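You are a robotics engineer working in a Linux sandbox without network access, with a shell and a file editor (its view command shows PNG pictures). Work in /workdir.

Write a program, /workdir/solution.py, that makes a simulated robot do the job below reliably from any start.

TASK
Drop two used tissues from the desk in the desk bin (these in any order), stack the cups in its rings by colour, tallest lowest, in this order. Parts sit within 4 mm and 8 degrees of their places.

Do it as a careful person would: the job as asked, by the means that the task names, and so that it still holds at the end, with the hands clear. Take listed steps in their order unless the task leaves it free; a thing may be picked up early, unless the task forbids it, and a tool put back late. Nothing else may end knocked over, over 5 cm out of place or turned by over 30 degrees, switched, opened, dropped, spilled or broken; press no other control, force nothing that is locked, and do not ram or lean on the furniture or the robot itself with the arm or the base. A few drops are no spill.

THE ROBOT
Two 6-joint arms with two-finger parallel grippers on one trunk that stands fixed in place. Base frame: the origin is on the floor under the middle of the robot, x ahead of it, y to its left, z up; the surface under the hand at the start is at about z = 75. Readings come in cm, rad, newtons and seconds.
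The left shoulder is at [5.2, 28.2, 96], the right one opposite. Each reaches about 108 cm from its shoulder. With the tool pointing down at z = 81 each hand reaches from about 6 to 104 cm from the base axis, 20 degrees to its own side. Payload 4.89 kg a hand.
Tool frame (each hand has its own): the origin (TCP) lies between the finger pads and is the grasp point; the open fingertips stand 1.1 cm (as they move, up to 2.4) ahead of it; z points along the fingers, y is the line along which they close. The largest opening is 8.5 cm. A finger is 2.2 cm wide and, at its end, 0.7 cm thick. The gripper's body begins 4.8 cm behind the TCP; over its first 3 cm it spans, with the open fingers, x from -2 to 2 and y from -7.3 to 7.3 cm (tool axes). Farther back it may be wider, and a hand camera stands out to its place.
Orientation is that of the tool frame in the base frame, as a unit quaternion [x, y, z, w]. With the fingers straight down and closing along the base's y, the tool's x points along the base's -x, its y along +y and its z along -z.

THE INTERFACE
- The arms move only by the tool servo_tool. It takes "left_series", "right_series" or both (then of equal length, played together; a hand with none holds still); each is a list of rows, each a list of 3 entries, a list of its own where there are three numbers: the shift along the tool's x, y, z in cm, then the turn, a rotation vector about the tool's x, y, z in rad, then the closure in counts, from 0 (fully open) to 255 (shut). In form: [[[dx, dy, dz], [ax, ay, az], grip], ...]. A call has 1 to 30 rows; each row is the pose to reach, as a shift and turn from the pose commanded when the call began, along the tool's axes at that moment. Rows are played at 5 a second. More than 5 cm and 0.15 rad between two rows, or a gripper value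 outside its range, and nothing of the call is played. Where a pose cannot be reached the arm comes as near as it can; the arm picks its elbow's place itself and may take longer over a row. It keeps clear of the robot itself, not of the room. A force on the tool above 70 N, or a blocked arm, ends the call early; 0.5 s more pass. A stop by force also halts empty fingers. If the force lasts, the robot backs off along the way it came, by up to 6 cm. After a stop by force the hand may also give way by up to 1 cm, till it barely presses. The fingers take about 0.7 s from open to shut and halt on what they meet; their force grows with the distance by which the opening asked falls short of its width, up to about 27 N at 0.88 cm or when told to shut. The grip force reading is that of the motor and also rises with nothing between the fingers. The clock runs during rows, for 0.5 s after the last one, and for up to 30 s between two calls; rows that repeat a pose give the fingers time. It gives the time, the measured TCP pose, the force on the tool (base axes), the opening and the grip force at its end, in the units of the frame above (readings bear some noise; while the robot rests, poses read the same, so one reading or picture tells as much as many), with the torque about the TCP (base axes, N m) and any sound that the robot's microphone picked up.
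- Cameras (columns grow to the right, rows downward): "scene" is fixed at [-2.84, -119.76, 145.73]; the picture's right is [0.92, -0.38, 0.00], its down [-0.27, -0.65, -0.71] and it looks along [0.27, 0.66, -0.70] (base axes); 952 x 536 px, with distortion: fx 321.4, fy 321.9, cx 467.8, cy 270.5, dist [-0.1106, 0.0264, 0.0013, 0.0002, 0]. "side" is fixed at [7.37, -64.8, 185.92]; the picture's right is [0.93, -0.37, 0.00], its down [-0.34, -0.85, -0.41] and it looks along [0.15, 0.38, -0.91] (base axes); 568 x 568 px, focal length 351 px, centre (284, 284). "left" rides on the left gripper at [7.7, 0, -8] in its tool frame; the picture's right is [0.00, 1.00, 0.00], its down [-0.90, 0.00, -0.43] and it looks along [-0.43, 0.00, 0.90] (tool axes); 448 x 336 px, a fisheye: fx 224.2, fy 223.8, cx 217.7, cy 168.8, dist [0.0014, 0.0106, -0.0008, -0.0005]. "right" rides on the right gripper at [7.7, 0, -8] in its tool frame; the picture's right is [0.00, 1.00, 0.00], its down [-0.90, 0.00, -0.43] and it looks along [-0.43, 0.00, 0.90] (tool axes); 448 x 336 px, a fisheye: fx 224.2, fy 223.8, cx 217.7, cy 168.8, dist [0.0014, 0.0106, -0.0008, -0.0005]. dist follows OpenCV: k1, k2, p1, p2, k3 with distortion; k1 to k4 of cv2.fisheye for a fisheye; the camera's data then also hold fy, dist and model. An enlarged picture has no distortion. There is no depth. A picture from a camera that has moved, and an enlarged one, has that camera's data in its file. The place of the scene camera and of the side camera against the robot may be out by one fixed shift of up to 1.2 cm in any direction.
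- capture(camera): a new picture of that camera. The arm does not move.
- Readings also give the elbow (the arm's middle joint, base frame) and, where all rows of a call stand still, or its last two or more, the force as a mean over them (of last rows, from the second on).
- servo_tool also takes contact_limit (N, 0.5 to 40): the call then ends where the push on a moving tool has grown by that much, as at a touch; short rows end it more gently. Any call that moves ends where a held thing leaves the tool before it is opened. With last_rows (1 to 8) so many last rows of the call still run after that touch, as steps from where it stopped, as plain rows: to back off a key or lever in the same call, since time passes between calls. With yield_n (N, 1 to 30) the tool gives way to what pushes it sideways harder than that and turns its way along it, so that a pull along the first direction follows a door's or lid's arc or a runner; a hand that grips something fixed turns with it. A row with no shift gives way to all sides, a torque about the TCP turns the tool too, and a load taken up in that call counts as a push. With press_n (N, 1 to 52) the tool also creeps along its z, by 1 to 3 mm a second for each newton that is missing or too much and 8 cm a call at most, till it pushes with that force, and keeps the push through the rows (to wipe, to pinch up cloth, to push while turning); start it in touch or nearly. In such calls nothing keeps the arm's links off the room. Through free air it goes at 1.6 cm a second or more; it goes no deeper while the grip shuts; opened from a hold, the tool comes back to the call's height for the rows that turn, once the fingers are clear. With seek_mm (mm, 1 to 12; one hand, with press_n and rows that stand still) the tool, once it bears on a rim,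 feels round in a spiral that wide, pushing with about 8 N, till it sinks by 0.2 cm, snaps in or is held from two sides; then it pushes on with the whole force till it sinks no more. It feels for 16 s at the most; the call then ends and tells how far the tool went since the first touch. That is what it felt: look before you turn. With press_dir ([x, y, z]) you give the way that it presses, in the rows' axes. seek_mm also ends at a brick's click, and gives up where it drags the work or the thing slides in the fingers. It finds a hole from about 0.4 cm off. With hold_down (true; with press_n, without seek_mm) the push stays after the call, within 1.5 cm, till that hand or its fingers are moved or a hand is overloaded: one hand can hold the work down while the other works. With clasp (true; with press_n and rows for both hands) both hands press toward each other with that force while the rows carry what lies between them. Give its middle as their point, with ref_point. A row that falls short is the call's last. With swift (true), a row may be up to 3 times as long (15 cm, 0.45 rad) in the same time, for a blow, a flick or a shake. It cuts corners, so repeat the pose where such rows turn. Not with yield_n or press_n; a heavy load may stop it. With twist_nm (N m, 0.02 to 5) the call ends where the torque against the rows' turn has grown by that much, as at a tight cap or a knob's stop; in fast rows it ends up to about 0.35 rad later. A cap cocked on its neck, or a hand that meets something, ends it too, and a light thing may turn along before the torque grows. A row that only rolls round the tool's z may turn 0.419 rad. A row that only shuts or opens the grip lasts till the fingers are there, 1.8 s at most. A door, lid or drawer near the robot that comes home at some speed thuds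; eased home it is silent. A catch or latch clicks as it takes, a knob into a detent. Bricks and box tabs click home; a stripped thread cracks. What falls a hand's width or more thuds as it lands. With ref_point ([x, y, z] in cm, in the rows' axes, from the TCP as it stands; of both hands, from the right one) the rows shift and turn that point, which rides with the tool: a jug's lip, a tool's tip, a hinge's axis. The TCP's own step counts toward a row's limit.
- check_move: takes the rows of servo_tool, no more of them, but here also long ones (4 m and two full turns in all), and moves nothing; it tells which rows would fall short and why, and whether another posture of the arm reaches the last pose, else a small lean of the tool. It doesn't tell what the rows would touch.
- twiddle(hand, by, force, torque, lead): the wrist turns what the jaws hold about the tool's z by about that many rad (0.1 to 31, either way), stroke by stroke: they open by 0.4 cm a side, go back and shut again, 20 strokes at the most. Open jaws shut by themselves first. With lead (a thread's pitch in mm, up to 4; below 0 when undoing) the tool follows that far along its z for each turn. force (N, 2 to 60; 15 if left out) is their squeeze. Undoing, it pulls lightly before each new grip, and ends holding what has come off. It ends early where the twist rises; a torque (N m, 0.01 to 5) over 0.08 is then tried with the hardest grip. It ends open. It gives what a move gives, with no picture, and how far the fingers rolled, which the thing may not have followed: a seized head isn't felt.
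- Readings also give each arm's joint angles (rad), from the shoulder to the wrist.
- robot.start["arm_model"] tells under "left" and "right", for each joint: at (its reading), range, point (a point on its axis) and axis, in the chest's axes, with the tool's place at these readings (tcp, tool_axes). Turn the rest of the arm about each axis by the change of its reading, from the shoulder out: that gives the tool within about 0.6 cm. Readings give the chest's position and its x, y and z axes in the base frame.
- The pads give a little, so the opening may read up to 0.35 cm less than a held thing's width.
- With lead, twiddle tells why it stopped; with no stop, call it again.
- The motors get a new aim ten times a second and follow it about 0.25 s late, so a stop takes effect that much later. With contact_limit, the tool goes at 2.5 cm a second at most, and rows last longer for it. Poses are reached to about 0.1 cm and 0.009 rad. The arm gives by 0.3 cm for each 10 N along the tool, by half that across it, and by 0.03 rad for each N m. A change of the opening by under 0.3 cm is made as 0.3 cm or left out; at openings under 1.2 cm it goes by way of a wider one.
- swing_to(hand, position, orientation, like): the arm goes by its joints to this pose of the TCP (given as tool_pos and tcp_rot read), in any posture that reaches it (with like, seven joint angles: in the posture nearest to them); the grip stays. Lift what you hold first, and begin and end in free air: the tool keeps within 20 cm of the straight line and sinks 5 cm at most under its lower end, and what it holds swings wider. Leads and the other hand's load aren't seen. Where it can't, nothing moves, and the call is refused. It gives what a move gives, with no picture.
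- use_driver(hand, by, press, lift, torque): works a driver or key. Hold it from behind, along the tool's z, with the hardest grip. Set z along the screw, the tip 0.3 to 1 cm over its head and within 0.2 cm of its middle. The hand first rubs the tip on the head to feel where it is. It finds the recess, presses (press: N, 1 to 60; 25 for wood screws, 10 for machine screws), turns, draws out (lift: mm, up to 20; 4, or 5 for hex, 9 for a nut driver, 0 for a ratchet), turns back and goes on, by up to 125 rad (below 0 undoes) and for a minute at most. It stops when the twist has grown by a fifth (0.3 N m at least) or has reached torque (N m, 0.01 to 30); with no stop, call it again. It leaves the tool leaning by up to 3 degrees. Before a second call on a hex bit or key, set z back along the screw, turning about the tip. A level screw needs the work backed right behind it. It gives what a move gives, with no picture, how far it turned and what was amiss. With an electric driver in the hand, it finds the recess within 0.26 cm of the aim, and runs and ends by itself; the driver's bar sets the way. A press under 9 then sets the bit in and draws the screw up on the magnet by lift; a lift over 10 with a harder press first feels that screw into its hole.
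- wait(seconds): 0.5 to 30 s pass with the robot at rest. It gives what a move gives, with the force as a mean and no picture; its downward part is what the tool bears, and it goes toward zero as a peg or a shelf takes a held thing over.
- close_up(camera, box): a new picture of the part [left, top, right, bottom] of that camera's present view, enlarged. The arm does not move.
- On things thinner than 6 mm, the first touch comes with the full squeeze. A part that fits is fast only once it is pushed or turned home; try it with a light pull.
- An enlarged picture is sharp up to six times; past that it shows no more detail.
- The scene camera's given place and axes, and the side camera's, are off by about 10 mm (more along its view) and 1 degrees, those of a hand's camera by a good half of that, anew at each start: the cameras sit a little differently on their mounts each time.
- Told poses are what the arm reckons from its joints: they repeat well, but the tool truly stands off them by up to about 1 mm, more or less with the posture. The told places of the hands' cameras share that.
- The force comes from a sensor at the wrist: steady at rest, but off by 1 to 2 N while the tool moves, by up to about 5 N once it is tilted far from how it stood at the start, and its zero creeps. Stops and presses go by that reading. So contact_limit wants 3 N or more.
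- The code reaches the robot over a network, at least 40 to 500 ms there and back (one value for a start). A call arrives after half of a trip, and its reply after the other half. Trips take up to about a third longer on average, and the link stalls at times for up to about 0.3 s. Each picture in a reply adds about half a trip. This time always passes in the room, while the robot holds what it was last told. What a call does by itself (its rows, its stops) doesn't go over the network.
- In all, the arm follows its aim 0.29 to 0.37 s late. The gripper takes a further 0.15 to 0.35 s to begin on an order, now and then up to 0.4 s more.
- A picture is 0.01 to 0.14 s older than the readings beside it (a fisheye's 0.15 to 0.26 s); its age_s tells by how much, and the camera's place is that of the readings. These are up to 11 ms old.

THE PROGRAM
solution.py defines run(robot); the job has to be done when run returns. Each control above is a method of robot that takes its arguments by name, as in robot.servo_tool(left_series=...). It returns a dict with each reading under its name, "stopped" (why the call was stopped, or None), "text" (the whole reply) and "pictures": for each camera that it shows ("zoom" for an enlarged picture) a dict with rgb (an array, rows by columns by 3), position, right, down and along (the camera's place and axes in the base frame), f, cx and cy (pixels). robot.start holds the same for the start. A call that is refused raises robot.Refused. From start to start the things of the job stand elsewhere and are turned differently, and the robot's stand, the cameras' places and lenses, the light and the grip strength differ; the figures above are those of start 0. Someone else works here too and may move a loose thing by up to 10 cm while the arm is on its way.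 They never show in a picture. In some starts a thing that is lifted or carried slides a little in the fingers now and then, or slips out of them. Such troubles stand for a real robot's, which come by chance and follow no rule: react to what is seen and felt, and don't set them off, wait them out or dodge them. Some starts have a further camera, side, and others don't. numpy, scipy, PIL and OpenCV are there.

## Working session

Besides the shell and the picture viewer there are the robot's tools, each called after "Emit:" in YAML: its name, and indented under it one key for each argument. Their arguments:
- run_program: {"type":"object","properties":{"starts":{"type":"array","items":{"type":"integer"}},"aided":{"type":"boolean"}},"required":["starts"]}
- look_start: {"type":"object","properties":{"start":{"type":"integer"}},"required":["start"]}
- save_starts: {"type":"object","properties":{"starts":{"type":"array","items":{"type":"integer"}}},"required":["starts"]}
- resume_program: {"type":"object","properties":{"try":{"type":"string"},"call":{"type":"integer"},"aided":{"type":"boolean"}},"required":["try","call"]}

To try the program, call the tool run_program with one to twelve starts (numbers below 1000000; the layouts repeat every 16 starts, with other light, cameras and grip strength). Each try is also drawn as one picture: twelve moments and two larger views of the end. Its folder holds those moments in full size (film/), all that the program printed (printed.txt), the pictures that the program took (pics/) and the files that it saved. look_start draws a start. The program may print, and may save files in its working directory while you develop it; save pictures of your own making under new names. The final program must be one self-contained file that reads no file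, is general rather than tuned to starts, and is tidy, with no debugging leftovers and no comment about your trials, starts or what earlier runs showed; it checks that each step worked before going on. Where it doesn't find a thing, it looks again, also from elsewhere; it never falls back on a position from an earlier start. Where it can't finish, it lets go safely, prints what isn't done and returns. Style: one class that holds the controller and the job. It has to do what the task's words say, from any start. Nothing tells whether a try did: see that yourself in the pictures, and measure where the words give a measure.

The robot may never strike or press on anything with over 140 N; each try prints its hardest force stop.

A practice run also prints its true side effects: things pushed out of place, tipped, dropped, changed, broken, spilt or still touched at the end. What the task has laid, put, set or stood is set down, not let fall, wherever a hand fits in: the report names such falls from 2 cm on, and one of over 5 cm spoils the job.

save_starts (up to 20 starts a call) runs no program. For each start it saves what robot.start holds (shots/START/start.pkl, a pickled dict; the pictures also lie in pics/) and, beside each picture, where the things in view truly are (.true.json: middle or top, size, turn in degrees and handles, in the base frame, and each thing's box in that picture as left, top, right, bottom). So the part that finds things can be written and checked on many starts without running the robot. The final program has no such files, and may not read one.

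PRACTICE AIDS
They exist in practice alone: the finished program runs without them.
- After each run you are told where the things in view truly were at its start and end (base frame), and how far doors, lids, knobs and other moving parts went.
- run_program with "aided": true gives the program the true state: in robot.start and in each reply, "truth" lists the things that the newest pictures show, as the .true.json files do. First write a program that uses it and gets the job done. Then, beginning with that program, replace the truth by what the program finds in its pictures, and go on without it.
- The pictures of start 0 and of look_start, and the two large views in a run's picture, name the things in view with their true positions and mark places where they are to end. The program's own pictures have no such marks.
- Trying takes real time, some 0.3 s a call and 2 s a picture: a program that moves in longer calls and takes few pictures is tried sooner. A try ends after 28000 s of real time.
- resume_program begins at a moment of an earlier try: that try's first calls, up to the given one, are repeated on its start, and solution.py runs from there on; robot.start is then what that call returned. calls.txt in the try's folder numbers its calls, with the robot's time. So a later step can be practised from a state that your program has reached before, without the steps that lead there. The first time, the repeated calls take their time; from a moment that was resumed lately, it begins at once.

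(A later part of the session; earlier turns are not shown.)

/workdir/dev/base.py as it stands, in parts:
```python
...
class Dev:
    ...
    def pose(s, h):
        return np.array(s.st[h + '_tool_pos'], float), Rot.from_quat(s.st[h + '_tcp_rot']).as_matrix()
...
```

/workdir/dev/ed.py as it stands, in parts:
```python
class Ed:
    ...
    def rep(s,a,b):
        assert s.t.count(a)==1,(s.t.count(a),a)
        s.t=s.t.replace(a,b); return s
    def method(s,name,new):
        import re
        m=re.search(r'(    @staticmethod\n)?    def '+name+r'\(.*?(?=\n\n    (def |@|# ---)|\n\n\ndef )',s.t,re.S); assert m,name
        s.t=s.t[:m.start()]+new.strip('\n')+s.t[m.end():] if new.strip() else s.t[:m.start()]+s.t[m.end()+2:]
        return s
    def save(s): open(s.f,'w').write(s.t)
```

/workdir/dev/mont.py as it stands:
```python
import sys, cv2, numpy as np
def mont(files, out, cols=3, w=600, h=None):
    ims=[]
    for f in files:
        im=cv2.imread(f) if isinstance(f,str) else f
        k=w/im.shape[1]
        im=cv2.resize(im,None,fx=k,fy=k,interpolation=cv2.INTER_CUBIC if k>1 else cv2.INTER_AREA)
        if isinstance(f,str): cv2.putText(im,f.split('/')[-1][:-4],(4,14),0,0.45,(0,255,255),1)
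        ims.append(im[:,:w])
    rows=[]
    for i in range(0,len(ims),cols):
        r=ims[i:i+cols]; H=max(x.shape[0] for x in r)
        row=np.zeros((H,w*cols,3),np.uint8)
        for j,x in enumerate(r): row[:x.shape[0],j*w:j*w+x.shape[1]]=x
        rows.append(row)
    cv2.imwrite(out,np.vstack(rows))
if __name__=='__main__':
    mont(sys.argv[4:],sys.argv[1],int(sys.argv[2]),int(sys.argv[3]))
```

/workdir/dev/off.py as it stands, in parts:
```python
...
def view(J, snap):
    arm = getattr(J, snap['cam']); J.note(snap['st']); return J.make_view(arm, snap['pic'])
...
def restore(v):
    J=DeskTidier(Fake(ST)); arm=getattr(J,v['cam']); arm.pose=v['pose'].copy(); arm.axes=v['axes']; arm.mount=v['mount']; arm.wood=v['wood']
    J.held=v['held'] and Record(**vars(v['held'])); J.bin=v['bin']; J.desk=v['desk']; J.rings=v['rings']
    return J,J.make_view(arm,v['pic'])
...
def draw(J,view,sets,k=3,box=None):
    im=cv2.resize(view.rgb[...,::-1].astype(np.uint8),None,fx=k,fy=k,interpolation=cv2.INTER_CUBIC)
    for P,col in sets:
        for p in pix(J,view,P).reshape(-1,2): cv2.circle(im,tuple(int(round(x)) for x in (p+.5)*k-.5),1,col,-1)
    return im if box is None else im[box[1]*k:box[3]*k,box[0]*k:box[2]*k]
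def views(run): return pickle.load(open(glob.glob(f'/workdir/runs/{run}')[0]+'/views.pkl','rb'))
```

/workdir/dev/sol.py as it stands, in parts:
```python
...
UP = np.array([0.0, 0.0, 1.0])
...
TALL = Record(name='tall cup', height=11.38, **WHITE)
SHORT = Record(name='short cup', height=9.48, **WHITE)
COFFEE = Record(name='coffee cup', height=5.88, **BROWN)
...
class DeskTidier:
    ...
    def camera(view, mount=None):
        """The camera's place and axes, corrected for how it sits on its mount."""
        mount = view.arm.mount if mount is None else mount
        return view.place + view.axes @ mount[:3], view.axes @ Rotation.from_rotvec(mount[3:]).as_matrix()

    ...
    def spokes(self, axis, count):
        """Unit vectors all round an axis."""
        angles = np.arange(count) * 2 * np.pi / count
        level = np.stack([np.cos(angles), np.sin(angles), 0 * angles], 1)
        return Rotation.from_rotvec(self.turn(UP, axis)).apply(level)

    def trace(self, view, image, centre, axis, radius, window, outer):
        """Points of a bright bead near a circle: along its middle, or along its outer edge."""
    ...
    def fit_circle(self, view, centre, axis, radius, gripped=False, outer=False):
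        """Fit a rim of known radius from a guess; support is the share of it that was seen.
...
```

```bash
cd /workdir && cat dev/wrap.py dev/devsol.py dev/off.py dev/o4.py dev/ed.py; ls runs; ls dev
```

```text
import sys; sys.path.insert(0,'/workdir/dev')
import pickle, time, traceback, numpy as np
import sol
from sol import *
np.set_printoptions(suppress=True, linewidth=200, precision=2)
def log(*a): open('log.txt','a').write(' '.join(str(x) for x in a)+'\n')
class Spy:
    def __init__(s, r): s.r=r; s.start=r.start; s.Refused=r.Refused; s.n=0; s.t=r.start.get('t',0); s.truth=r.start.get('truth',[]); s.st=dict(r.start); s.snaps=[]
    def __getattr__(s, name):
        def f(**kw):
            s.n+=1
            try: rep=getattr(s.r,name)(**kw)
            except Exception as e: log('REFUSED',name,e); raise
            if name=='capture':
                s.truth=rep.get('truth',[]); s.pic=rep['pictures'][kw['camera']]
            if 't' in rep: s.t=rep['t']; s.st=rep
            if name=='servo_tool':
                extra=[l[:150] for l in rep['text'].split('\n') if not l.startswith(('t:','left_','right_','chest','left joints','right joints','truth'))]
                if extra and extra!=s.__dict__.get('last'): s.last=extra; log('   #',s.n,'t',s.t,extra)
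            return rep
        return f
class Logged(DeskTidier):
    def __init__(s, robot):
        super().__init__(Spy(robot)); s.views=[]
    def say(s,*a): log(f'#{s.robot.n} t{s.robot.t:.0f}',*a)
    def report(s,e): s.say('SETBACK',e)
    def true(s,word,near):
        T=[t for t in s.robot.truth if word in t['name']]
        return min(T,key=lambda t:np.linalg.norm(np.array(t['centre'])-near)) if T else None
    def look(s,arm):
        v=super().look(arm)
        s.views.append(dict(n=s.robot.n,cam=arm.name,pic=s.robot.pic,pose=arm.pose.copy(),axes=arm.axes.copy(),mount=arm.mount.copy(),wood=arm.wood,truth=[t for t in s.robot.truth if any(w in t['name'] for w in ('cup','tissue','bin'))],by=[f.name for f in traceback.extract_stack()[-4:-1] if 'sol' in f.filename][-1:],held=s.held and Record(**vars(s.held)),bin=s.bin,desk=s.desk,rings=[Record(**vars(r)) for r in s.rings]))
        return v
    def calibrate(s):
        super().calibrate(); s.say('mount',s.right.mount[:3],np.degrees(s.right.mount[3:]))
    def place_bin(s,c,yaw):
        super().place_bin(c,yaw); t=s.true('desk bin',0)
        if t:
            a=np.radians(t['yaw']); s.say('bin err',c-np.array(t['centre'][:2])+4.4*np.array([np.cos(a),np.sin(a)]),round((np.degrees(yaw)-t['yaw']+180)%360-180,1))
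    def find_tissues(s,v,*a):
        r=super().find_tissues(v,*a); s.say('tissues',np.array(r).round(1).tolist(),'true',[t['centre'] for t in s.robot.truth if 'tissue' in t['name']]); return r
    def see_held(s,v):
        super().see_held(v); h=s.held; a=s.right; c=a.pose[:3]+a.axes@h.centre; n=a.axes@h.axis; mid=c-n*(h.kind.height-.12)/2; t=s.true('cup',mid)
        s.say('  held',h.centre,np.degrees(h.axis[:2]).round(1),'z',round(a.pose[2],1),'open',a.opening,a.squeeze,*(('err',mid-t['centre'],'tilt',round(np.degrees(np.arccos(n[2])),1),t['tilt']) if t else ()))
    def choose(s,arm,poses,openings,skip=None,**k):
        p=super().choose(arm,poses,openings,skip,**k)
        if p is not None: s.say('  pose',p[:3].round(1),np.degrees(p[3:]).round(),'gap',round(s.clearance(p,np.vstack([s.outline(o) for o in openings]),s.posts(skip)),2))
        return p
    def take(s,cup): s.say('TAKE',cup.kind.name,cup.centre); return super().take(cup)
    def read_ring(s,v,r):
        p=super().read_ring(v,r); s.say('  ring',r.colour,'level',r.level,p-r.centre,r.rim and round(r.rim.centre[2],2)); return p
    def run(s):
        t0=time.process_time()
        try: super().run()
        except Exception: log(traceback.format_exc()); print('CRASH')
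        s.say('END cpu',round(time.process_time()-t0)); pickle.dump(s.views,open('views.pkl','wb'))
import sys; sys.path.insert(0,'/workdir/dev')
from wrap import Logged
def run(robot): Logged(robot).run()
import sys; sys.path.insert(0,'/workdir/dev')
import pickle, glob, json, time, numpy as np, cv2
import sol
from sol import *
from mont import mont
class Fake:
    def __init__(s, st): s.start = st
def load(run, tag, cam='right'):
    return pickle.load(open(glob.glob(f'{run}/snap*_{cam}_{tag}.pkl')[0], 'rb'))
def view(J, snap):
    arm = getattr(J, snap['cam']); J.note(snap['st']); return J.make_view(arm, snap['pic'])
np.set_printoptions(suppress=True,linewidth=200,precision=2)
ST=pickle.load(open('/workdir/shots/0/start.pkl','rb'))
def restore(v):
    J=DeskTidier(Fake(ST)); arm=getattr(J,v['cam']); arm.pose=v['pose'].copy(); arm.axes=v['axes']; arm.mount=v['mount']; arm.wood=v['wood']
    J.held=v['held'] and Record(**vars(v['held'])); J.bin=v['bin']; J.desk=v['desk']; J.rings=v['rings']
    return J,J.make_view(arm,v['pic'])
def pix(J,view,P):
    place,axes=J.camera(view); l=(np.asarray(P)-place)@axes; r=np.hypot(l[...,0],l[...,1])+1e-9; a=np.arctan2(r,l[...,2])
    return view.middle+view.focal*l[...,:2]*(a*np.polyval([*view.lens[::-1],1],a*a)/r)[...,None]
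def draw(J,view,sets,k=3,box=None):
    im=cv2.resize(view.rgb[...,::-1].astype(np.uint8),None,fx=k,fy=k,interpolation=cv2.INTER_CUBIC)
    for P,col in sets:
        for p in pix(J,view,P).reshape(-1,2): cv2.circle(im,tuple(int(round(x)) for x in (p+.5)*k-.5),1,col,-1)
    return im if box is None else im[box[1]*k:box[3]*k,box[0]*k:box[2]*k]
def views(run): return pickle.load(open(glob.glob(f'/workdir/runs/{run}')[0]+'/views.pkl','rb'))
from off import *
V=views('010_start20')
for e in (0,.15,.2,.25,.3):
    sol.SQUASH=e; out=[]
    for v in V:
        if v['n'] in (90,94):
            J,w=restore(v); t=[t for t in v['truth'] if 'tall' in t['name']][0]; c=np.r_[t['centre'][:2],t['foot_top_z'][1]-.12]
            r=J.fit_circle(w,c,UP,3.7,gripped=True); out.append(f"{(r.centre-c)@v['axes']} {np.degrees(r.axis@v['axes'])[:2].round(1)} {r.support:.2f}")
    print(e,*out)
class Ed:
    def __init__(s,f='/workdir/dev/sol.py'): s.f=f; s.t=open(f).read()
    def rep(s,a,b):
        assert s.t.count(a)==1,(s.t.count(a),a)
        s.t=s.t.replace(a,b); return s
    def method(s,name,new):
        import re
        m=re.search(r'(    @staticmethod\n)?    def '+name+r'\(.*?(?=\n\n    (def |@|# ---)|\n\n\ndef )',s.t,re.S); assert m,name
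        s.t=s.t[:m.start()]+new.strip('\n')+s.t[m.end():] if new.strip() else s.t[:m.start()]+s.t[m.end()+2:]
        return s
    def save(s): open(s.f,'w').write(s.t)
002_start11
003_start11
004_start0
004_start14
004_start24
004_start3
004_start5
004_start6
005_start11
006_start11
007_start16
007_start17
007_start18
007_start19
007_start20
007_start21
007_start22
007_start23
008_start18
008_start19
008_start23
009_start3
010_start20
011_start20
__pycache__
aided.py
base.py
devsol.py
ed.py
mont.py
o1.py
o2.py
o3.py
o4.py
off.py
p1.py
p2.py
sol.py
summ.py
t1.py
t2.py
t3.py
t4.py
t5.py
t6.py
t7.py
vis.py
wrap.py
```

```bash
cd /workdir/dev && cat > o5.py <<'E'
from off import *
V=views('011_start20')
for v in V:
    if v['held'] is not None and v['held'].kind.colour=='brown':
        J,w=restore(v); h=v['held']; c0=v['pose'][:3]+v['axes']@h.centre
        t=min([t for t in v['truth'] if 'cup' in t['name']],key=lambda t:np.linalg.norm(np.array(t['centre'])-c0))
        print(v['n'],v['by'],v['pose'].round(1),np.degrees(v['pose'][4:]).round(1),t['centre'],t.get('tilt'),t['foot_top_z'],{k:t[k] for k in t if k not in('name','centre','tilt','foot_top_z','box','size')})
E
python3 o5.py; grep -n "TAKE\|held\|SETBACK" ../runs/011_start20/log.txt | cut -c1-200 | sed -n 1,70p
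```

```text
168 ['take'] [ 42.5 -29.9  81.1  -0.   -0.   -0. ] [-0.  -0.1] [42.5, -29.9, 78.0] 0 [75.0, 81.0] {'yaw': -73.0}
173 ['carry'] [68.5 -6.2 98.3  0.2 -0.  -0. ] [-0.2 -0.4] [68.6, -6.2, 95.3] 0 [92.2, 98.3] {'yaw': -60.0}
176 ['carry'] [60.9 -7.6 98.3  0.2 -0.   0. ] [-0.3  2.2] [60.8, -7.6, 95.2] 2 [92.1, 98.4] {'yaw': -60.0}
181 ['lower'] [61.  -7.7 83.5  0.2 -0.1  0.1] [-3.1  3.1] [61.0, -7.6, 80.9] 9 [77.3, 84.5] {'yaw': -62.0}
184 ['carry'] [60.4 -7.8 97.8  0.2 -0.  -0.1] [-0.4 -3.7] [60.8, -7.7, 95.2] 1 [92.1, 98.4] {'yaw': -62.0}
188 ['lower'] [60.4 -7.8 81.6  0.2 -0.  -0.1] [-0.7 -3.3] [60.8, -7.8, 79.0] 0 [76.0, 82.0] {'yaw': -62.0}
208 ['take'] [ 54.8 -36.7  81.1  -0.    0.    0. ] [0.  0.1] [54.8, -36.7, 78.0] 0 [75.0, 81.0] {'yaw': -93.0}
212 ['carry'] [ 64.4 -14.6  96.   -1.1  -0.   -0. ] [-0.4 -0. ] [64.4, -14.6, 92.9] 0 [89.9, 96.0] {'yaw': -153.0}
215 ['carry'] [60.8 -7.4 98.4 -1.1  0.   0. ] [0.2 2.8] [60.7, -7.3, 95.3] 3 [92.1, 98.5] {'yaw': -153.0}
220 ['lower'] [60.9 -7.5 85.7 -1.1  0.   0.1] [0.2 3.6] [60.5, -7.2, 83.8] 17 [79.9, 87.7] {'yaw': -153.0}
223 ['carry'] [61.4 -8.4 96.5 -1.1 -0.  -0.1] [-0.2 -6.7] [61.3, -8.4, 94.6] 7 [91.1, 98.0] {'yaw': -154.0}
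228 ['lower'] [61.4 -8.4 84.1 -1.1 -0.  -0.1] [-0.5 -6.4] [61.2, -8.2, 82.3] 8 [78.8, 85.8] {'yaw': -154.0}
231 ['carry'] [61.5 -8.6 94.1 -1.1 -0.  -0.1] [-1.3 -7.2] [61.3, -8.4, 92.3] 7 [88.8, 95.7] {'yaw': -154.0}
235 ['lower'] [61.4 -8.5 84.1 -1.1 -0.  -0.1] [-1.7 -7.2] [61.2, -8.3, 82.4] 9 [78.9, 85.9] {'yaw': -154.0}
238 ['carry'] [ 56.  -36.6  83.9  -0.   -0.1  -0.2] [-3.3 -9.9] [55.8, -36.6, 82.1] 6 [78.8, 85.5] {'yaw': -92.0}
242 ['lower'] [ 56.2 -36.6  79.8   0.   -0.1  -0.2] [ -3.2 -10.4] [55.8, -36.7, 78.4] 1 [75.3, 81.5] {'yaw': -92.0}
245 ['carry'] [ 54.9 -36.6  83.9  -0.   -0.1  -0.2] [-3.2 -9.9] [54.5, -36.7, 82.5] 2 [79.4, 85.6] {'yaw': -92.0}
248 ['lower'] [ 54.8 -36.6  79.6  -0.   -0.1  -0.2] [-3.2 -9.9] [54.4, -36.6, 78.2] 2 [75.0, 81.3] {'yaw': -92.0}
275 ['take'] [ 54.2 -36.7  81.   -0.    0.   -0. ] [ 0.1 -0.1] [54.3, -36.7, 78.0] 0 [75.0, 81.0] {'yaw': -92.0}
280 ['carry'] [68.5 -5.6 98.3  0.3 -0.  -0. ] [-0.2 -0. ] [68.6, -5.6, 95.3] 0 [92.3, 98.3] {'yaw': -72.0}
283 ['carry'] [60.9 -7.9 98.3  0.3  0.   0. ] [0.1 2.1] [60.8, -7.9, 95.2] 2 [92.1, 98.4] {'yaw': -72.0}
288 ['lower'] [60.9 -7.9 85.3  0.3 -0.   0.1] [-1.5  3.5] [60.6, -7.9, 83.9] 19 [79.9, 87.9] {'yaw': -72.0}
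291 ['carry'] [61.9 -7.9 98.   0.3 -0.  -0.1] [-1.1 -7. ] [61.9, -7.7, 96.6] 9 [93.0, 100.1] {'yaw': -72.0}
15:#83 t151 TAKE tall cup [ 57.1  -20.71  86.44]
16:#87 t155   held [ 0.02 -0.1  -0.69] [-0.3 -0.8] z 85.8 open 6.84 1.3 err [-0.07 -0.16  0.03] tilt 0.5 1
18:#91 t162   held [-0.06 -0.12 -0.62] [ 0.7 -0.7] z 96.0 open 6.84 0.5 err [ 0.18 -0.18 -0.06] tilt 1.0 1
20:#94 t166   held [-0.01 -0.14 -0.66] [-0.  -1.2] z 98.2 open 6.84 0.8 err [-0.01 -0.08 -0.02] tilt 0.8 1
21:#98 t175   held [-0.05 -0.18 -0.64] [ 0.8 -1.4] z 86.7 open 6.84 0.5 err [ 0.09 -0.13  0.  ] tilt 0.6 1
24:#114 t199 TAKE short cup [ 41.45 -33.5   84.57]
25:#118 t204   held [-0.09 -0.12 -0.61] [0.6 0.1] z 83.9 open 6.88 1.1 err [ 0.02 -0.1   0.03] tilt 0.4 0
27:#123 t215   held [-0.07 -0.15 -0.23] [0.6 2.9] z 98.8 open 6.88 0.0 err [ 0.07 -0.18  0.06] tilt 2.9 2
29:#126 t219   held [-0.02 -0.16 -0.28] [-0.1  2.3] z 98.9 open 6.88 0.9 err [-0.1  -0.15  0.05] tilt 0.9 1
30:#129 t225   held [-0.03 -0.18 -0.32] [0.2 2.8] z 90.0 open 6.88 1.0 err [-0.07 -0.14  0.07] tilt 0.6 0
33:#143 t246 SETBACK the coffee cup is no longer where it was
39:#164 t277 TAKE coffee cup [ 42.4  -29.95  80.99]
40:#168 t281   held [-0.13 -0.1   0.39] [2.4 0.4] z 81.1 open 5.59 1.7 err [ 0.22 -0.13 -0.18] tilt 2.6 0
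42:#173 t290   held [-0.13 -0.13  0.37] [2.1 0.4] z 98.3 open 5.59 1.3 err [ 0.2  -0.11 -0.2 ] tilt 2.5 0
44:#176 t296   held [-0.11 -0.1   0.29] [3.1 2.8] z 98.3 open 5.59 1.1 err [ 0.28 -0.21 -0.04] tilt 2.7 2
45:   # 179 t 305.2 ['stopped in row 10 (right hand): the held thing left the tool; the commanded pose is now the measured one']
46:#181 t306   held [-0.54 -0.08 -0.08] [-3.4  0.3] z 83.5 open 5.59 1.3 err [ 0.15 -0.03 -0.21] tilt 7.1 9
47:#184 t311   held [-0.55 -0.07 -0.1 ] [-3.3  0.7] z 97.8 open 5.59 0.9 err [ 0.21 -0.06 -0.11] tilt 0.5 1
48:#188 t321   held [-0.58 -0.14 -0.06] [-1.6  0.4] z 81.6 open 5.59 0.8 err [ 0.31 -0.03 -0.15] tilt 1.7 0
51:#204 t346 TAKE coffee cup [ 54.77 -36.77  80.97]
52:#208 t351   held [-0.16 -0.1   0.47] [3.2 0.4] z 81.1 open 5.55 2.0 err [ 0.36 -0.17 -0.25] tilt 3.1 0
54:#212 t358   held [-0.36 -0.11  0.49] [ 3.1 -0. ] z 96.0 open 5.55 1.5 err [ 0.13 -0.5  -0.25] tilt 3.2 0
56:#215 t362   held [-0.36 -0.11  0.52] [ 3.5 -0.1] z 98.4 open 5.55 1.3 err [ 0.15 -0.52 -0.34] tilt 0.7 3
57:   # 218 t 370.7 ['stopped in row 5 (right hand): the held thing left the tool; the commanded pose is now the measured one']
58:#220 t372   held [ 0.68 -0.21 -1.46] [-6.7  0.1] z 85.7 open 5.59 2.1 err [-0.34  0.56  0.53] tilt 10.3 17
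59:#223 t376   held [ 0.65 -0.21 -1.43] [-6.3  0.3] z 96.5 open 5.55 1.8 err [-0.45  0.56  0.33] tilt 0.5 7
61:#228 t386   held [ 0.73 -0.22 -1.51] [-7.1  1.4] z 84.1 open 5.55 1.3 err [-0.49  0.51  0.33] tilt 1.1 8
62:#231 t390   held [ 0.75 -0.14 -1.52] [-7.2  1.5] z 94.1 open 5.55 0.8 err [-0.41  0.56  0.31] tilt 0.2 7
64:#235 t398   held [ 0.97 -0.1  -1.78] [-9.8  3.3] z 84.1 open 5.55 1.7 err [-0.57  0.84  0.48] tilt 3.1 9
65:#235 t398 SETBACK the coffee cup does not go down into its place
66:#238 t406   held [ 1.06 -0.05 -1.8 ] [-10.2   3.5] z 83.9 open 5.55 0.7 err [-1.13 -0.16  0.5 ] tilt 0.4 6
68:#242 t411   held [-0.17 -0.08 -1.3 ] [-9.8  3.4] z 79.8 open 5.55 1.0 err [ 0.32 -0.09 -0.16] tilt 0.6 1
69:#245 t415   held [-0.17 -0.08 -1.32] [-9.8  3.3] z 83.9 open 5.55 1.5 err [ 0.31 -0.09 -0.15] tilt 0.1 2
70:#248 t419   held [-0.16 -0.09 -1.31] [-9.6  3.3] z 79.6 open 5.55 0.9 err [ 0.33 -0.16 -0.18] tilt 0.2 2
76:#271 t454 TAKE coffee cup [ 54.25 -36.75  80.97]
77:#275 t459   held [-0.23 -0.11  0.36] [2.5 0.3] z 81.0 open 5.59 1.3 err [ 0.29 -0.14 -0.21] tilt 2.7 0
79:#280 t468   held [-0.15 -0.12  0.31] [1.8 0.3] z 98.3 open 5.59 1.5 err [ 0.15 -0.07 -0.17] tilt 1.9 0
81:#283 t473   held [-0.18 -0.07  0.28] [3.6 1.4] z 98.3 open 5.59 1.1 err [ 0.34 -0.07 -0.11] tilt 2.2 2
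82:   # 286 t 481.1 ['stopped in row 5 (right hand): the held thing left the tool; the commanded pose is now the measured one']
83:#288 t482   held [ 0.63  0.22 -1.72] [-7.1  1. ] z 85.3 open 5.59 1.0 err [-0.77 -0.16  0.3 ] tilt 10.6 19
84:#291 t487 SETBACK the coffee cup slipped out of the fingers
87:#301 t500 SETBACK the brown ring is not where it was expected
90:#310 t511 SETBACK the brown ring is not where it was expected
```

```bash
cd /workdir/dev && cat > o5.py <<'E'
from off import *
import sys
V=views('011_start20')
for i,v in enumerate(V):
    if v['by']==['take']:
        out=[]
        for vv in (V[i-1],v):
            J,w=restore(vv); h=v['held']; c0=v['pose'][:3]+v['axes']@h.centre; R=h.kind.radius
            img=w.rgb[...,1:].mean(2)
            P=J.trace(w,img,c0,UP,R-.1,0.4,False)
            L=(P-c0)@v['axes']; a=np.degrees(np.arctan2(L[:,1],L[:,0])); r=np.hypot(L[:,0],L[:,1])-R
            prof=[np.median(r[abs((a-b+180)%360-180)<8]) if (abs((a-b+180)%360-180)<8).any() else np.nan for b in range(-180,180,15)]
            print(vv['n'],h.kind.name[:5],h.centre,' '.join(f'{100*p:4.0f}' for p in prof))
print(' '*30,' '.join(f'{b:4d}' for b in range(-180,180,15)))
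E
python3 o5.py
```

```text
83 tall  [ 0.05  0.   -0.67]   -1    1    1    1    0   -1   -2   -4    3    1   -0   -0   -1   -0    0   -7  -50  nan  nan    1    2    0   -1   -1
87 tall  [ 0.05  0.   -0.67]    4    9    5    2   -2  -11  -23  -10   -3   -0   -2   -1   -5  -10  -14  -37  nan   24  nan  -17  -14  -10   -2    2
114 short [-0.06 -0.03 -0.67]   -1    3    1    1   -0   -1   -6   -5    1    1    4   -0   -1   -0    2  -20  -38  nan  -38   -1    0   -0   -1   -1
118 short [-0.06 -0.03 -0.67]   -3    2   -1   -3   -7  -13  -24   -8   -5   -0    3    1   -0   -3   -7  -32   -3   28  nan  -25  -23  -18  -12   -8
164 coffe [ 0.07 -0.05  0.1 ]   -1    1    0    0   -1   -2    2    8   -2   -3   -1   -0    1    2    0   -1   -2    3    1   -1    0   -0   -0    0
168 coffe [ 0.07 -0.05  0.1 ]   -2    1   -2   -7  -13  -24  -27  -20  -12   -7   -3    2   -0   -2   -7  -16  -22  -30  -32  -27  -23  -17  -10   -2
204 coffe [ 0.08 -0.05  0.13]   -1    1    2    2    2   -2   -2    0   -2   -2   -0    1    0    2    2   -2   -2    1    5   -3   -1   -1   -0    0
208 coffe [ 0.08 -0.05  0.13]   -1    1   -3   -7  -13  -23  -28  -20  -13   -8   -2    2    2   -2   -8  -17  -23  -32  -35  -30  -24  -18  -10   -4
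271 coffe [-0.02 -0.06  0.06]   -0   -0    2    1   -1   -2    2    6   -2   -0   -0    0   -0    1    1   -2   17    4    9   -2   -0    0   -0   -1
275 coffe [-0.02 -0.06  0.06]   -1   -0   -1   -7  -14  -23  -27  -21  -13   -6   -2    0    1   -2   -7  -14  -23  -30  -33  -28  -24  -16  -10   -4
                               -180 -165 -150 -135 -120 -105  -90  -75  -60  -45  -30  -15    0   15   30   45   60   75   90  105  120  135  150  165
```

```bash
cd /workdir/dev && cat > o6.py <<'E'
from off import *
V=views('011_start20')
def fitc(self, view, centre, axis, radius, sq, sig, pw):
    flat = view.arm.axes[:, 1]
    image = view.rgb[..., 1:].mean(2)
    place = self.camera(view)[0]; s0=sq
    for window in (0.55, 0.3, 0.3, 0.25):
        rays = self.trace(view, image, centre, axis, radius-sq/2, window, False) - place
        if len(rays) < 25: return None
        sideways = self.spokes(axis, 4)[:2]
        def unpack(x):
            normal = axis + x[3:5] @ sideways
            return centre + x[:3], normal / np.linalg.norm(normal)
        def misses(x):
            middle, normal = unpack(x)
            hits = place - middle + rays * ((middle - place) @ normal / (rays @ normal))[:, None]
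            r=np.linalg.norm(hits, axis=1)
            return np.r_[r - radius + x[5] * abs(hits @ flat / r) ** pw, (x[5]-s0)*0.03/sig]
        fit = least_squares(misses, np.r_[np.zeros(5),sq], loss='cauchy', f_scale=window / 6, max_nfev=30)
        centre, axis = unpack(fit.x); sq=fit.x[5]
    return Record(centre=centre, axis=axis, support=np.sum(abs(fit.fun) < 0.09) / 72, sq=sq)
for v in V:
    if v['held'] is not None and v['n'] in (87,94,118,126,168,173,176,181,184,188,208,212,215,220,223,238,242,275,280,283,288):
        J,w=restore(v); h=v['held']; c0=v['pose'][:3]+v['axes']@h.centre; a0=v['axes']@h.axis
        t=min([t for t in v['truth'] if 'cup' in t['name']],key=lambda t:np.linalg.norm(np.array(t['centre'])-c0+3*UP))
        out=[]
        for sig,pw in ((.001,2),(.001,2.6),(.1,2.6)):
            r=fitc(J,w,c0,a0,h.kind.radius,(.29 if pw>2 else .27) if h.kind.colour=='brown' else .2,sig,pw)
            if r is None: out.append('none'); continue
            mid=r.centre-r.axis*(h.kind.height-.12)/2
            e=(mid-t['centre'])@v['axes']
            out.append(f"{e[0]:5.2f}{e[1]:5.2f}{e[2]:5.2f} t{np.degrees(np.arccos(r.axis[2])):4.1f} s{r.sq:.2f} {r.support:.2f} |")
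        print(v['n'],h.kind.name[:3],f"T{t['tilt']:2d}",*out)
E
python3 o6.py
```

```text
87 tal T 1  0.18-0.15-0.10 t 0.8 s0.20 0.79 |  0.15-0.16-0.07 t 0.7 s0.20 0.79 |  0.21-0.15-0.11 t 0.9 s0.22 0.79 |
94 tal T 1  0.15-0.08-0.08 t 1.4 s0.20 0.72 |  0.10-0.08-0.04 t 1.3 s0.20 0.72 |  0.17-0.08-0.09 t 1.6 s0.22 0.74 |
118 sho T 0  0.08-0.10-0.10 t 0.1 s0.20 0.78 |  0.06-0.10-0.07 t 0.1 s0.20 0.79 |  0.13-0.10-0.13 t 0.5 s0.22 0.76 |
126 sho T 1  0.21-0.15-0.15 t 1.5 s0.20 0.71 |  0.17-0.15-0.10 t 1.4 s0.20 0.72 |  0.59-0.14-0.43 t 3.7 s0.35 0.75 |
168 cof T 0  0.15-0.12-0.16 t 0.5 s0.27 1.01 |  0.17-0.12-0.16 t 0.7 s0.29 1.01 |  0.25-0.12-0.23 t 1.2 s0.32 1.01 |
173 cof T 0  0.20-0.14-0.13 t 0.3 s0.27 0.90 |  0.21-0.14-0.13 t 0.6 s0.29 0.92 |  0.45-0.14-0.34 t 2.1 s0.37 0.93 |
176 cof T 2  0.14-0.25-0.30 t 3.0 s0.27 0.76 |  0.12-0.23-0.29 t 2.9 s0.29 0.78 |  0.07-0.23-0.24 t 2.7 s0.27 0.78 |
181 cof T 9  0.19-0.07-0.01 t 1.6 s0.27 0.68 |  0.29-0.07-0.07 t 1.4 s0.29 0.71 |  0.44-0.06-0.32 t10.3 s0.37 1.01 |
184 cof T 1  0.18-0.09-0.20 t 1.6 s0.27 0.92 |  0.18-0.09-0.19 t 1.7 s0.29 0.94 |  0.25-0.09-0.26 t 2.1 s0.32 0.94 |
188 cof T 0  0.09-0.09-0.16 t 0.4 s0.27 1.01 |  0.09-0.09-0.15 t 0.6 s0.29 1.01 |  0.25-0.08-0.30 t 1.5 s0.35 1.01 |
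208 cof T 0  0.02-0.15-0.08 t 0.6 s0.27 1.01 |  0.04-0.14-0.09 t 0.5 s0.29 1.01 |  0.10-0.14-0.15 t 0.7 s0.31 1.01 |
212 cof T 0 -0.12-0.11-0.08 t 0.7 s0.27 0.96 | -0.09-0.11-0.09 t 0.5 s0.29 0.96 |  0.01-0.11-0.19 t 0.8 s0.32 0.96 |
215 cof T 3 -0.15-0.10-0.02 t 2.0 s0.27 0.92 | -0.13-0.10-0.04 t 2.4 s0.29 0.93 | -0.06-0.10-0.10 t 3.0 s0.31 0.93 |
220 cof T17  0.04 0.17 0.92 t12.3 s0.27 0.40 |  0.01 0.20 0.89 t11.8 s0.29 0.43 | -0.05 0.15 1.04 t12.2 s0.22 0.42 |
223 cof T 7  0.90-0.13-0.63 t 0.9 s0.27 0.60 |  0.81-0.14-0.54 t 0.6 s0.29 0.62 |  3.42-0.07-3.16 t24.4 s1.46 0.17 |
238 cof T 6  1.26-0.12-0.91 t 1.7 s0.27 0.67 |  1.23-0.12-0.87 t 1.5 s0.29 0.64 |  3.60-0.21-3.43 t21.6 s1.63 0.31 |
242 cof T 1  1.01-0.07-0.64 t 3.1 s0.27 0.67 |  0.97-0.07-0.60 t 3.3 s0.29 0.65 |  2.38-0.05-1.91 t 7.5 s0.97 0.42 |
275 cof T 0  0.09-0.12-0.12 t 0.5 s0.27 1.01 |  0.11-0.12-0.13 t 0.6 s0.29 1.01 |  0.33-0.12-0.33 t 2.0 s0.36 1.01 |
280 cof T 0  0.25-0.11-0.15 t 0.6 s0.27 0.93 |  0.24-0.10-0.14 t 0.8 s0.29 0.99 |  0.48-0.09-0.34 t 2.4 s0.37 0.99 |
283 cof T 2  0.10-0.18-0.26 t 2.4 s0.27 0.74 |  0.10-0.17-0.26 t 2.4 s0.29 0.75 |  0.12-0.16-0.24 t 2.6 s0.29 0.78 |
288 cof T19  0.33-0.37 1.01 t15.0 s0.27 0.36 | -0.09-0.11 1.40 t12.8 s0.29 0.42 | -0.05-0.12 1.36 t13.0 s0.30 0.42 |
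```

```bash
cd /workdir/dev && cat > o7.py <<'E'
from off import *
V=views('011_start20'); ims=[]
for v in V:
    if v['held'] is not None and v['n'] in (181,220,223,238,242,288,291):
        J,w=restore(v); h=v['held']; sol.SQUASH=.27; arm=J.right
        c0=v['pose'][:3]+v['axes']@h.centre
        t=min([t for t in v['truth'] if 'cup' in t['name']],key=lambda t:np.linalg.norm(np.array(t['centre'])-c0+3*UP))
        res=[]; t0=time.time()
        for pitch in (0,.15,-.15,.3,-.3,.45,-.45):
            Rm=v['axes']@Rotation.from_rotvec([0,pitch,0]).as_matrix()
            for slide in (0,.7,-.7,1.4,-1.4,2.1,-2.1):
                r=J.fit_circle(w,v['pose'][:3]+Rm@[0,0,slide],-Rm[:,2],3.06,gripped=True)
                if r: res.append(r)
        res.sort(key=lambda r:-r.support); out=[]
        for r in res[:12:4]:
            e=(r.centre-r.axis*2.94-t['centre'])@v['axes']
            out.append(f"{(r.centre-v['pose'][:3])@v['axes']} e{e} t{np.degrees(np.arccos(r.axis[2])):4.1f} {r.support:.2f} |")
        print(v['n'],t['tilt'],*out,round(time.time()-t0,1))
        r=res[0]; im=draw(J,w,[(r.centre+J.spokes(r.axis,60)*3.06,(0,255,0))],2,(100,90,340,310)); cv2.imwrite(f'/workdir/v/h{v["n"]}.png',im); ims.append(f'/workdir/v/h{v["n"]}.png')
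E
python3 o7.py; cd ..; python3 dev/mont.py v/m.png 3 440 v/h181.png v/h220.png v/h223.png v/h242.png v/h288.png v/h291.png
```

```text
181 9 [-0.34 -0.08 -0.31] e[ 0.12 -0.07  0.02] t 8.4 0.94 | [-0.34 -0.08 -0.31] e[ 0.12 -0.07  0.02] t 8.4 0.94 | [ 0.09 -0.01 -0.2 ] e[ 0.1  -0.06  0.13] t 1.9 0.61 | 0.9
220 17 [-0.44 -0.12 -0.94] e[-0.15 -0.02  0.04] t15.8 0.97 | [ 0.91 -0.13 -0.38] e[-2.35  0.03 -2.07] t82.5 0.61 | [ 0.91 -0.18 -1.74] e[ 1.02 -0.03 -0.72] t12.3 0.58 | 1.0
223 7 [-0.52 -0.1  -0.9 ] e[-0.21 -0.12  0.13] t 5.7 0.96 | [ 0.82 -0.19 -1.64] e[ 0.91 -0.13 -0.57] t 1.0 0.57 | [ 0.83 -0.19 -1.64] e[ 0.92 -0.14 -0.58] t 1.1 0.56 | 1.0
238 6 [-0.26 -0.08 -1.08] e[-0.06 -0.14  0.04] t 4.8 0.97 | [ 1.22 -0.05 -1.98] e[ 1.24 -0.13 -0.82] t 1.5 0.67 | [ 1.22 -0.05 -1.98] e[ 1.25 -0.13 -0.83] t 1.5 0.65 | 1.0
242 1 [ 0.01 -0.08 -1.48] e[-0.05 -0.1   0.08] t 0.4 0.99 | [ 1.21 -0.03 -2.12] e[ 0.97 -0.07 -0.53] t 3.4 0.61 | [ 1.22 -0.03 -2.13] e[ 0.98 -0.07 -0.54] t 3.3 0.61 | 0.9
288 19 [-0.41 -0.06 -1.42] e[ 0.13 -0.07  0.03] t18.3 0.83 | [ 1.22  0.01 -2.39] e[ 1.62 -0.04 -0.9 ] t15.3 0.54 | [ 0.85  0.19 -1.97] e[ 1.1   0.08 -0.45] t12.3 0.47 | 1.1
291 9 [-0.41 -0.08 -1.44] e[ 0.17 -0.17  0.01] t 7.9 0.74 | [ 0.06 -0.02 -1.31] e[-0.15 -0.09  0.23] t 8.4 0.51 | [-0.04  0.03  2.58] e[-0.8  -0.32  4.05] t18.9 0.46 | 1.0
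```

View /workdir/v/m.png

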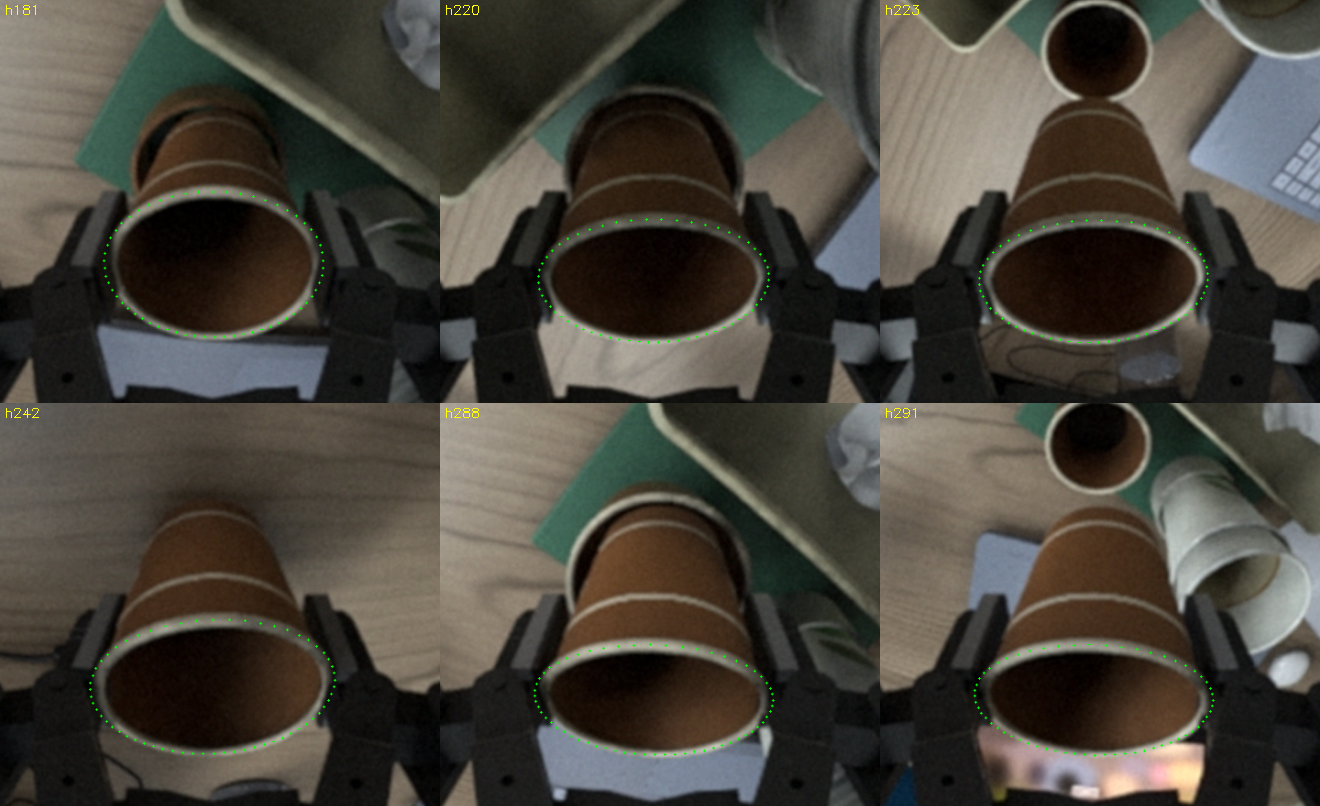

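```bash
cd /workdir/dev && cat > e1.py <<'E'
from ed import Ed
e=Ed()
e.rep('''# height: of the rim's bead over the foot; depth: of the grasp point under the bead;
# counts: closure for the approach, for each step of a gentle grip, and for letting go.
WHITE = dict(colour='white', radius=3.70, foot=2.6, depth=0.7, approach=0, squeeze=(28, 39, 50),
             release=10)
BROWN = dict(colour='brown', radius=3.06, foot=2.1, depth=-0.1, approach=30, squeeze=(66, 77, 88),
             release=50)
SQUASH = 0.17                       # by how much each finger dents a gripped rim
''','''# height: of the rim's bead over the foot; depth: of the grasp point under the bead; give: by how much
# each finger bends the rim in; approach, squeeze, release: closures of the fingers, in counts.
WHITE = dict(colour='white', radius=3.70, foot=2.6, depth=0.7, give=0.17,
             approach=0, squeeze=(28, 39, 50), release=10)
BROWN = dict(colour='brown', radius=3.06, foot=2.1, depth=-0.1, give=0.26,
             approach=30, squeeze=(66, 77, 88), release=50)
''')
e.rep("step=3.05","step=2.8")
e.rep("BOX_TOP + 0.5] for","BOX_TOP + 0.3] for")
e.method('fit_circle','''
    def fit_circle(self, view, centre, axis, radius, give=None, outer=False):
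        """Fit a rim of known radius from a guess; support is the share of it that was seen.

        With give, the rim may be tilted, and is bent in by that much along the line of the fingers.
        """
        tilts, dent = give is not None, give or 0.0
        image = view.rgb[..., 0].copy() if outer else view.rgb[..., 1:].mean(2)
        place = self.camera(view)[0]
        for window in (0.55, 0.3, 0.25):
            rays = self.trace(view, image, centre, axis, radius - 0.2 * outer - dent / 2, window, outer) - place
            if len(rays) < 25:
                return None
            sideways = self.spokes(axis, 4)[:2]

            def unpack(x):
                normal = axis + x[3:] @ sideways if tilts else axis
                return centre + x[:3], normal / np.linalg.norm(normal)

            def misses(x):
                middle, normal = unpack(x)
                hits = place - middle + rays * ((middle - place) @ normal / (rays @ normal))[:, None]
                return np.linalg.norm(hits, axis=1) - radius + dent * (hits @ view.arm.axes[:, 1] / radius) ** 2

            fit = least_squares(misses, np.zeros(5 if tilts else 3), loss='cauchy', f_scale=window / 6,
                                max_nfev=20)
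            centre, axis = unpack(fit.x)
        return Record(centre=centre, axis=axis, support=np.sum(abs(fit.fun) < 0.09) / 72)

    def best_rim(self, view, guesses, radius, give):
        """The best supported of the tilted rims that lie near guesses of (centre, axis), or None."""
        best = Record(support=0.45, centre=None)
        for centre, axis in guesses:
            rim = self.fit_circle(view, centre, axis, radius, give)
            if (rim and rim.support > best.support + 0.03 and np.linalg.norm(rim.centre - centre) < 1.5
                    and rim.axis @ axis > 0.95):
                best = rim
                if best.support > 0.9:
                    break
        return None if best.centre is None else best
''')
e.method('see_held','''
    def see_held(self, view):
        """Measure the held cup's rim in the tool frame; a cup that is gone is a setback."""
        arm, held = self.right, self.held
        guesses = []
        for pitch in (0.0, 0.17, -0.17, 0.35, -0.35, 0.55, -0.55):
            axes = arm.axes @ Rotation.from_rotvec([0, pitch, 0]).as_matrix()
            guesses += [(arm.pose[:3] + axes @ (held.centre - slide * held.axis), axes @ held.axis)
                        for slide in (0.0, 0.8, -0.8, 1.6, -1.6)]
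        rim = self.best_rim(view, guesses, held.kind.radius, held.kind.give)
        if rim is None or np.linalg.norm(rim.centre - arm.pose[:3]) > 2.8:
            self.held = None
            raise RuntimeError(f'the {held.kind.name} slipped out of the fingers')
        held.centre, held.axis = (rim.centre - arm.pose[:3]) @ arm.axes, rim.axis @ arm.axes
''')
e.save()
E
python3 e1.py && cat > o8.py <<'E'
from off import *
V=views(sys.argv[1])
for v in V:
    if v['held'] is not None:
        J,w=restore(v); h=J.held; h.kind={'tall cup':TALL,'short cup':SHORT,'coffee cup':COFFEE}[h.kind.name]; t0=time.time()
        if v['n']>221 and v['n']<250 or v['n']>289: continue
        try: J.see_held(w)
        except RuntimeError as e: print(v['n'],e); continue
        c=v['pose'][:3]+v['axes']@h.centre; a=v['axes']@h.axis; mid=c-a*(h.kind.height-.12)/2
        t=min([t for t in v['truth'] if 'cup' in t['name']],key=lambda t:np.linalg.norm(np.array(t['centre'])-mid))
        print(v['n'],h.kind.name[:3],(mid-t['centre'])@v['axes'],round(np.degrees(np.arccos(a[2])),1),t['tilt'],round(time.time()-t0,1))
E
python3 o8.py 011_start20
```

```text
87 tal [ 0.06 -0.15 -0.02] 0.6 1 0.6
91 tal [-0.2  -0.17  0.07] 1.0 1 0.6
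94 tal [-0.01 -0.08  0.03] 0.7 1 0.7
98 tal [-0.11 -0.13  0.01] 0.7 1 0.7
118 sho [-0.04 -0.1  -0.01] 0.6 0 0.6
123 sho [-0.09 -0.18 -0.05] 2.8 2 0.6
126 sho [ 0.09 -0.15 -0.05] 0.8 1 0.6
129 sho [ 0.04 -0.14 -0.06] 0.6 0 0.7
168 cof [ 0.02 -0.12 -0.04] 1.0 0 0.0
173 cof [ 0.07 -0.15 -0.01] 0.9 0 0.7
176 cof [ 0.01 -0.25 -0.18] 2.6 2 0.8
181 cof [ 0.09 -0.07 -0.02] 8.3 9 0.1
184 cof [ 0.05 -0.1  -0.09] 0.9 1 0.7
188 cof [-0.05 -0.09 -0.05] 0.4 0 0.0
208 cof [-0.12 -0.15  0.03] 1.5 0 0.0
212 cof [-0.26 -0.11  0.04] 1.6 0 0.0
215 cof [-0.3  -0.11  0.1 ] 0.9 3 0.0
220 cof [-0.19 -0.02  0.01] 15.7 17 0.1
275 cof [-0.05 -0.12 -0.  ] 1.1 0 0.0
280 cof [ 0.12 -0.11 -0.04] 0.3 0 0.6
283 cof [-0.02 -0.2  -0.16] 2.3 2 0.7
288 cof [ 0.07 -0.06  0.02] 18.1 19 0.8
```

```bash
cd /workdir/dev && sed -i 's/give=0.26/give=0.275/' sol.py && python3 o8.py 011_start20 | grep cof | tr '\n' ';'
```

```text
168 cof [ 0.06 -0.12 -0.07] 0.8 0 0.0;173 cof [ 0.11 -0.15 -0.05] 0.6 0 0.6;176 cof [ 0.05 -0.25 -0.22] 2.7 2 0.7;181 cof [ 0.13 -0.07 -0.05] 8.5 9 0.1;184 cof [ 0.09 -0.1  -0.12] 1.0 1 0.7;188 cof [-0.01 -0.09 -0.08] 0.2 0 0.0;208 cof [-0.08 -0.15 -0.  ] 1.2 0 0.0;212 cof [-0.22 -0.11  0.  ] 1.3 0 0.0;215 cof [-0.26 -0.11  0.06] 1.2 3 0.0;220 cof [-0.15 -0.01 -0.02] 15.8 17 0.1;275 cof [-0.01 -0.12 -0.04] 0.9 0 0.0;280 cof [ 0.16 -0.11 -0.08] 0.1 0 0.7;283 cof [ 0.02 -0.21 -0.19] 2.5 2 0.8;288 cof [ 0.11 -0.07 -0.01] 18.2 19 0.8;
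```

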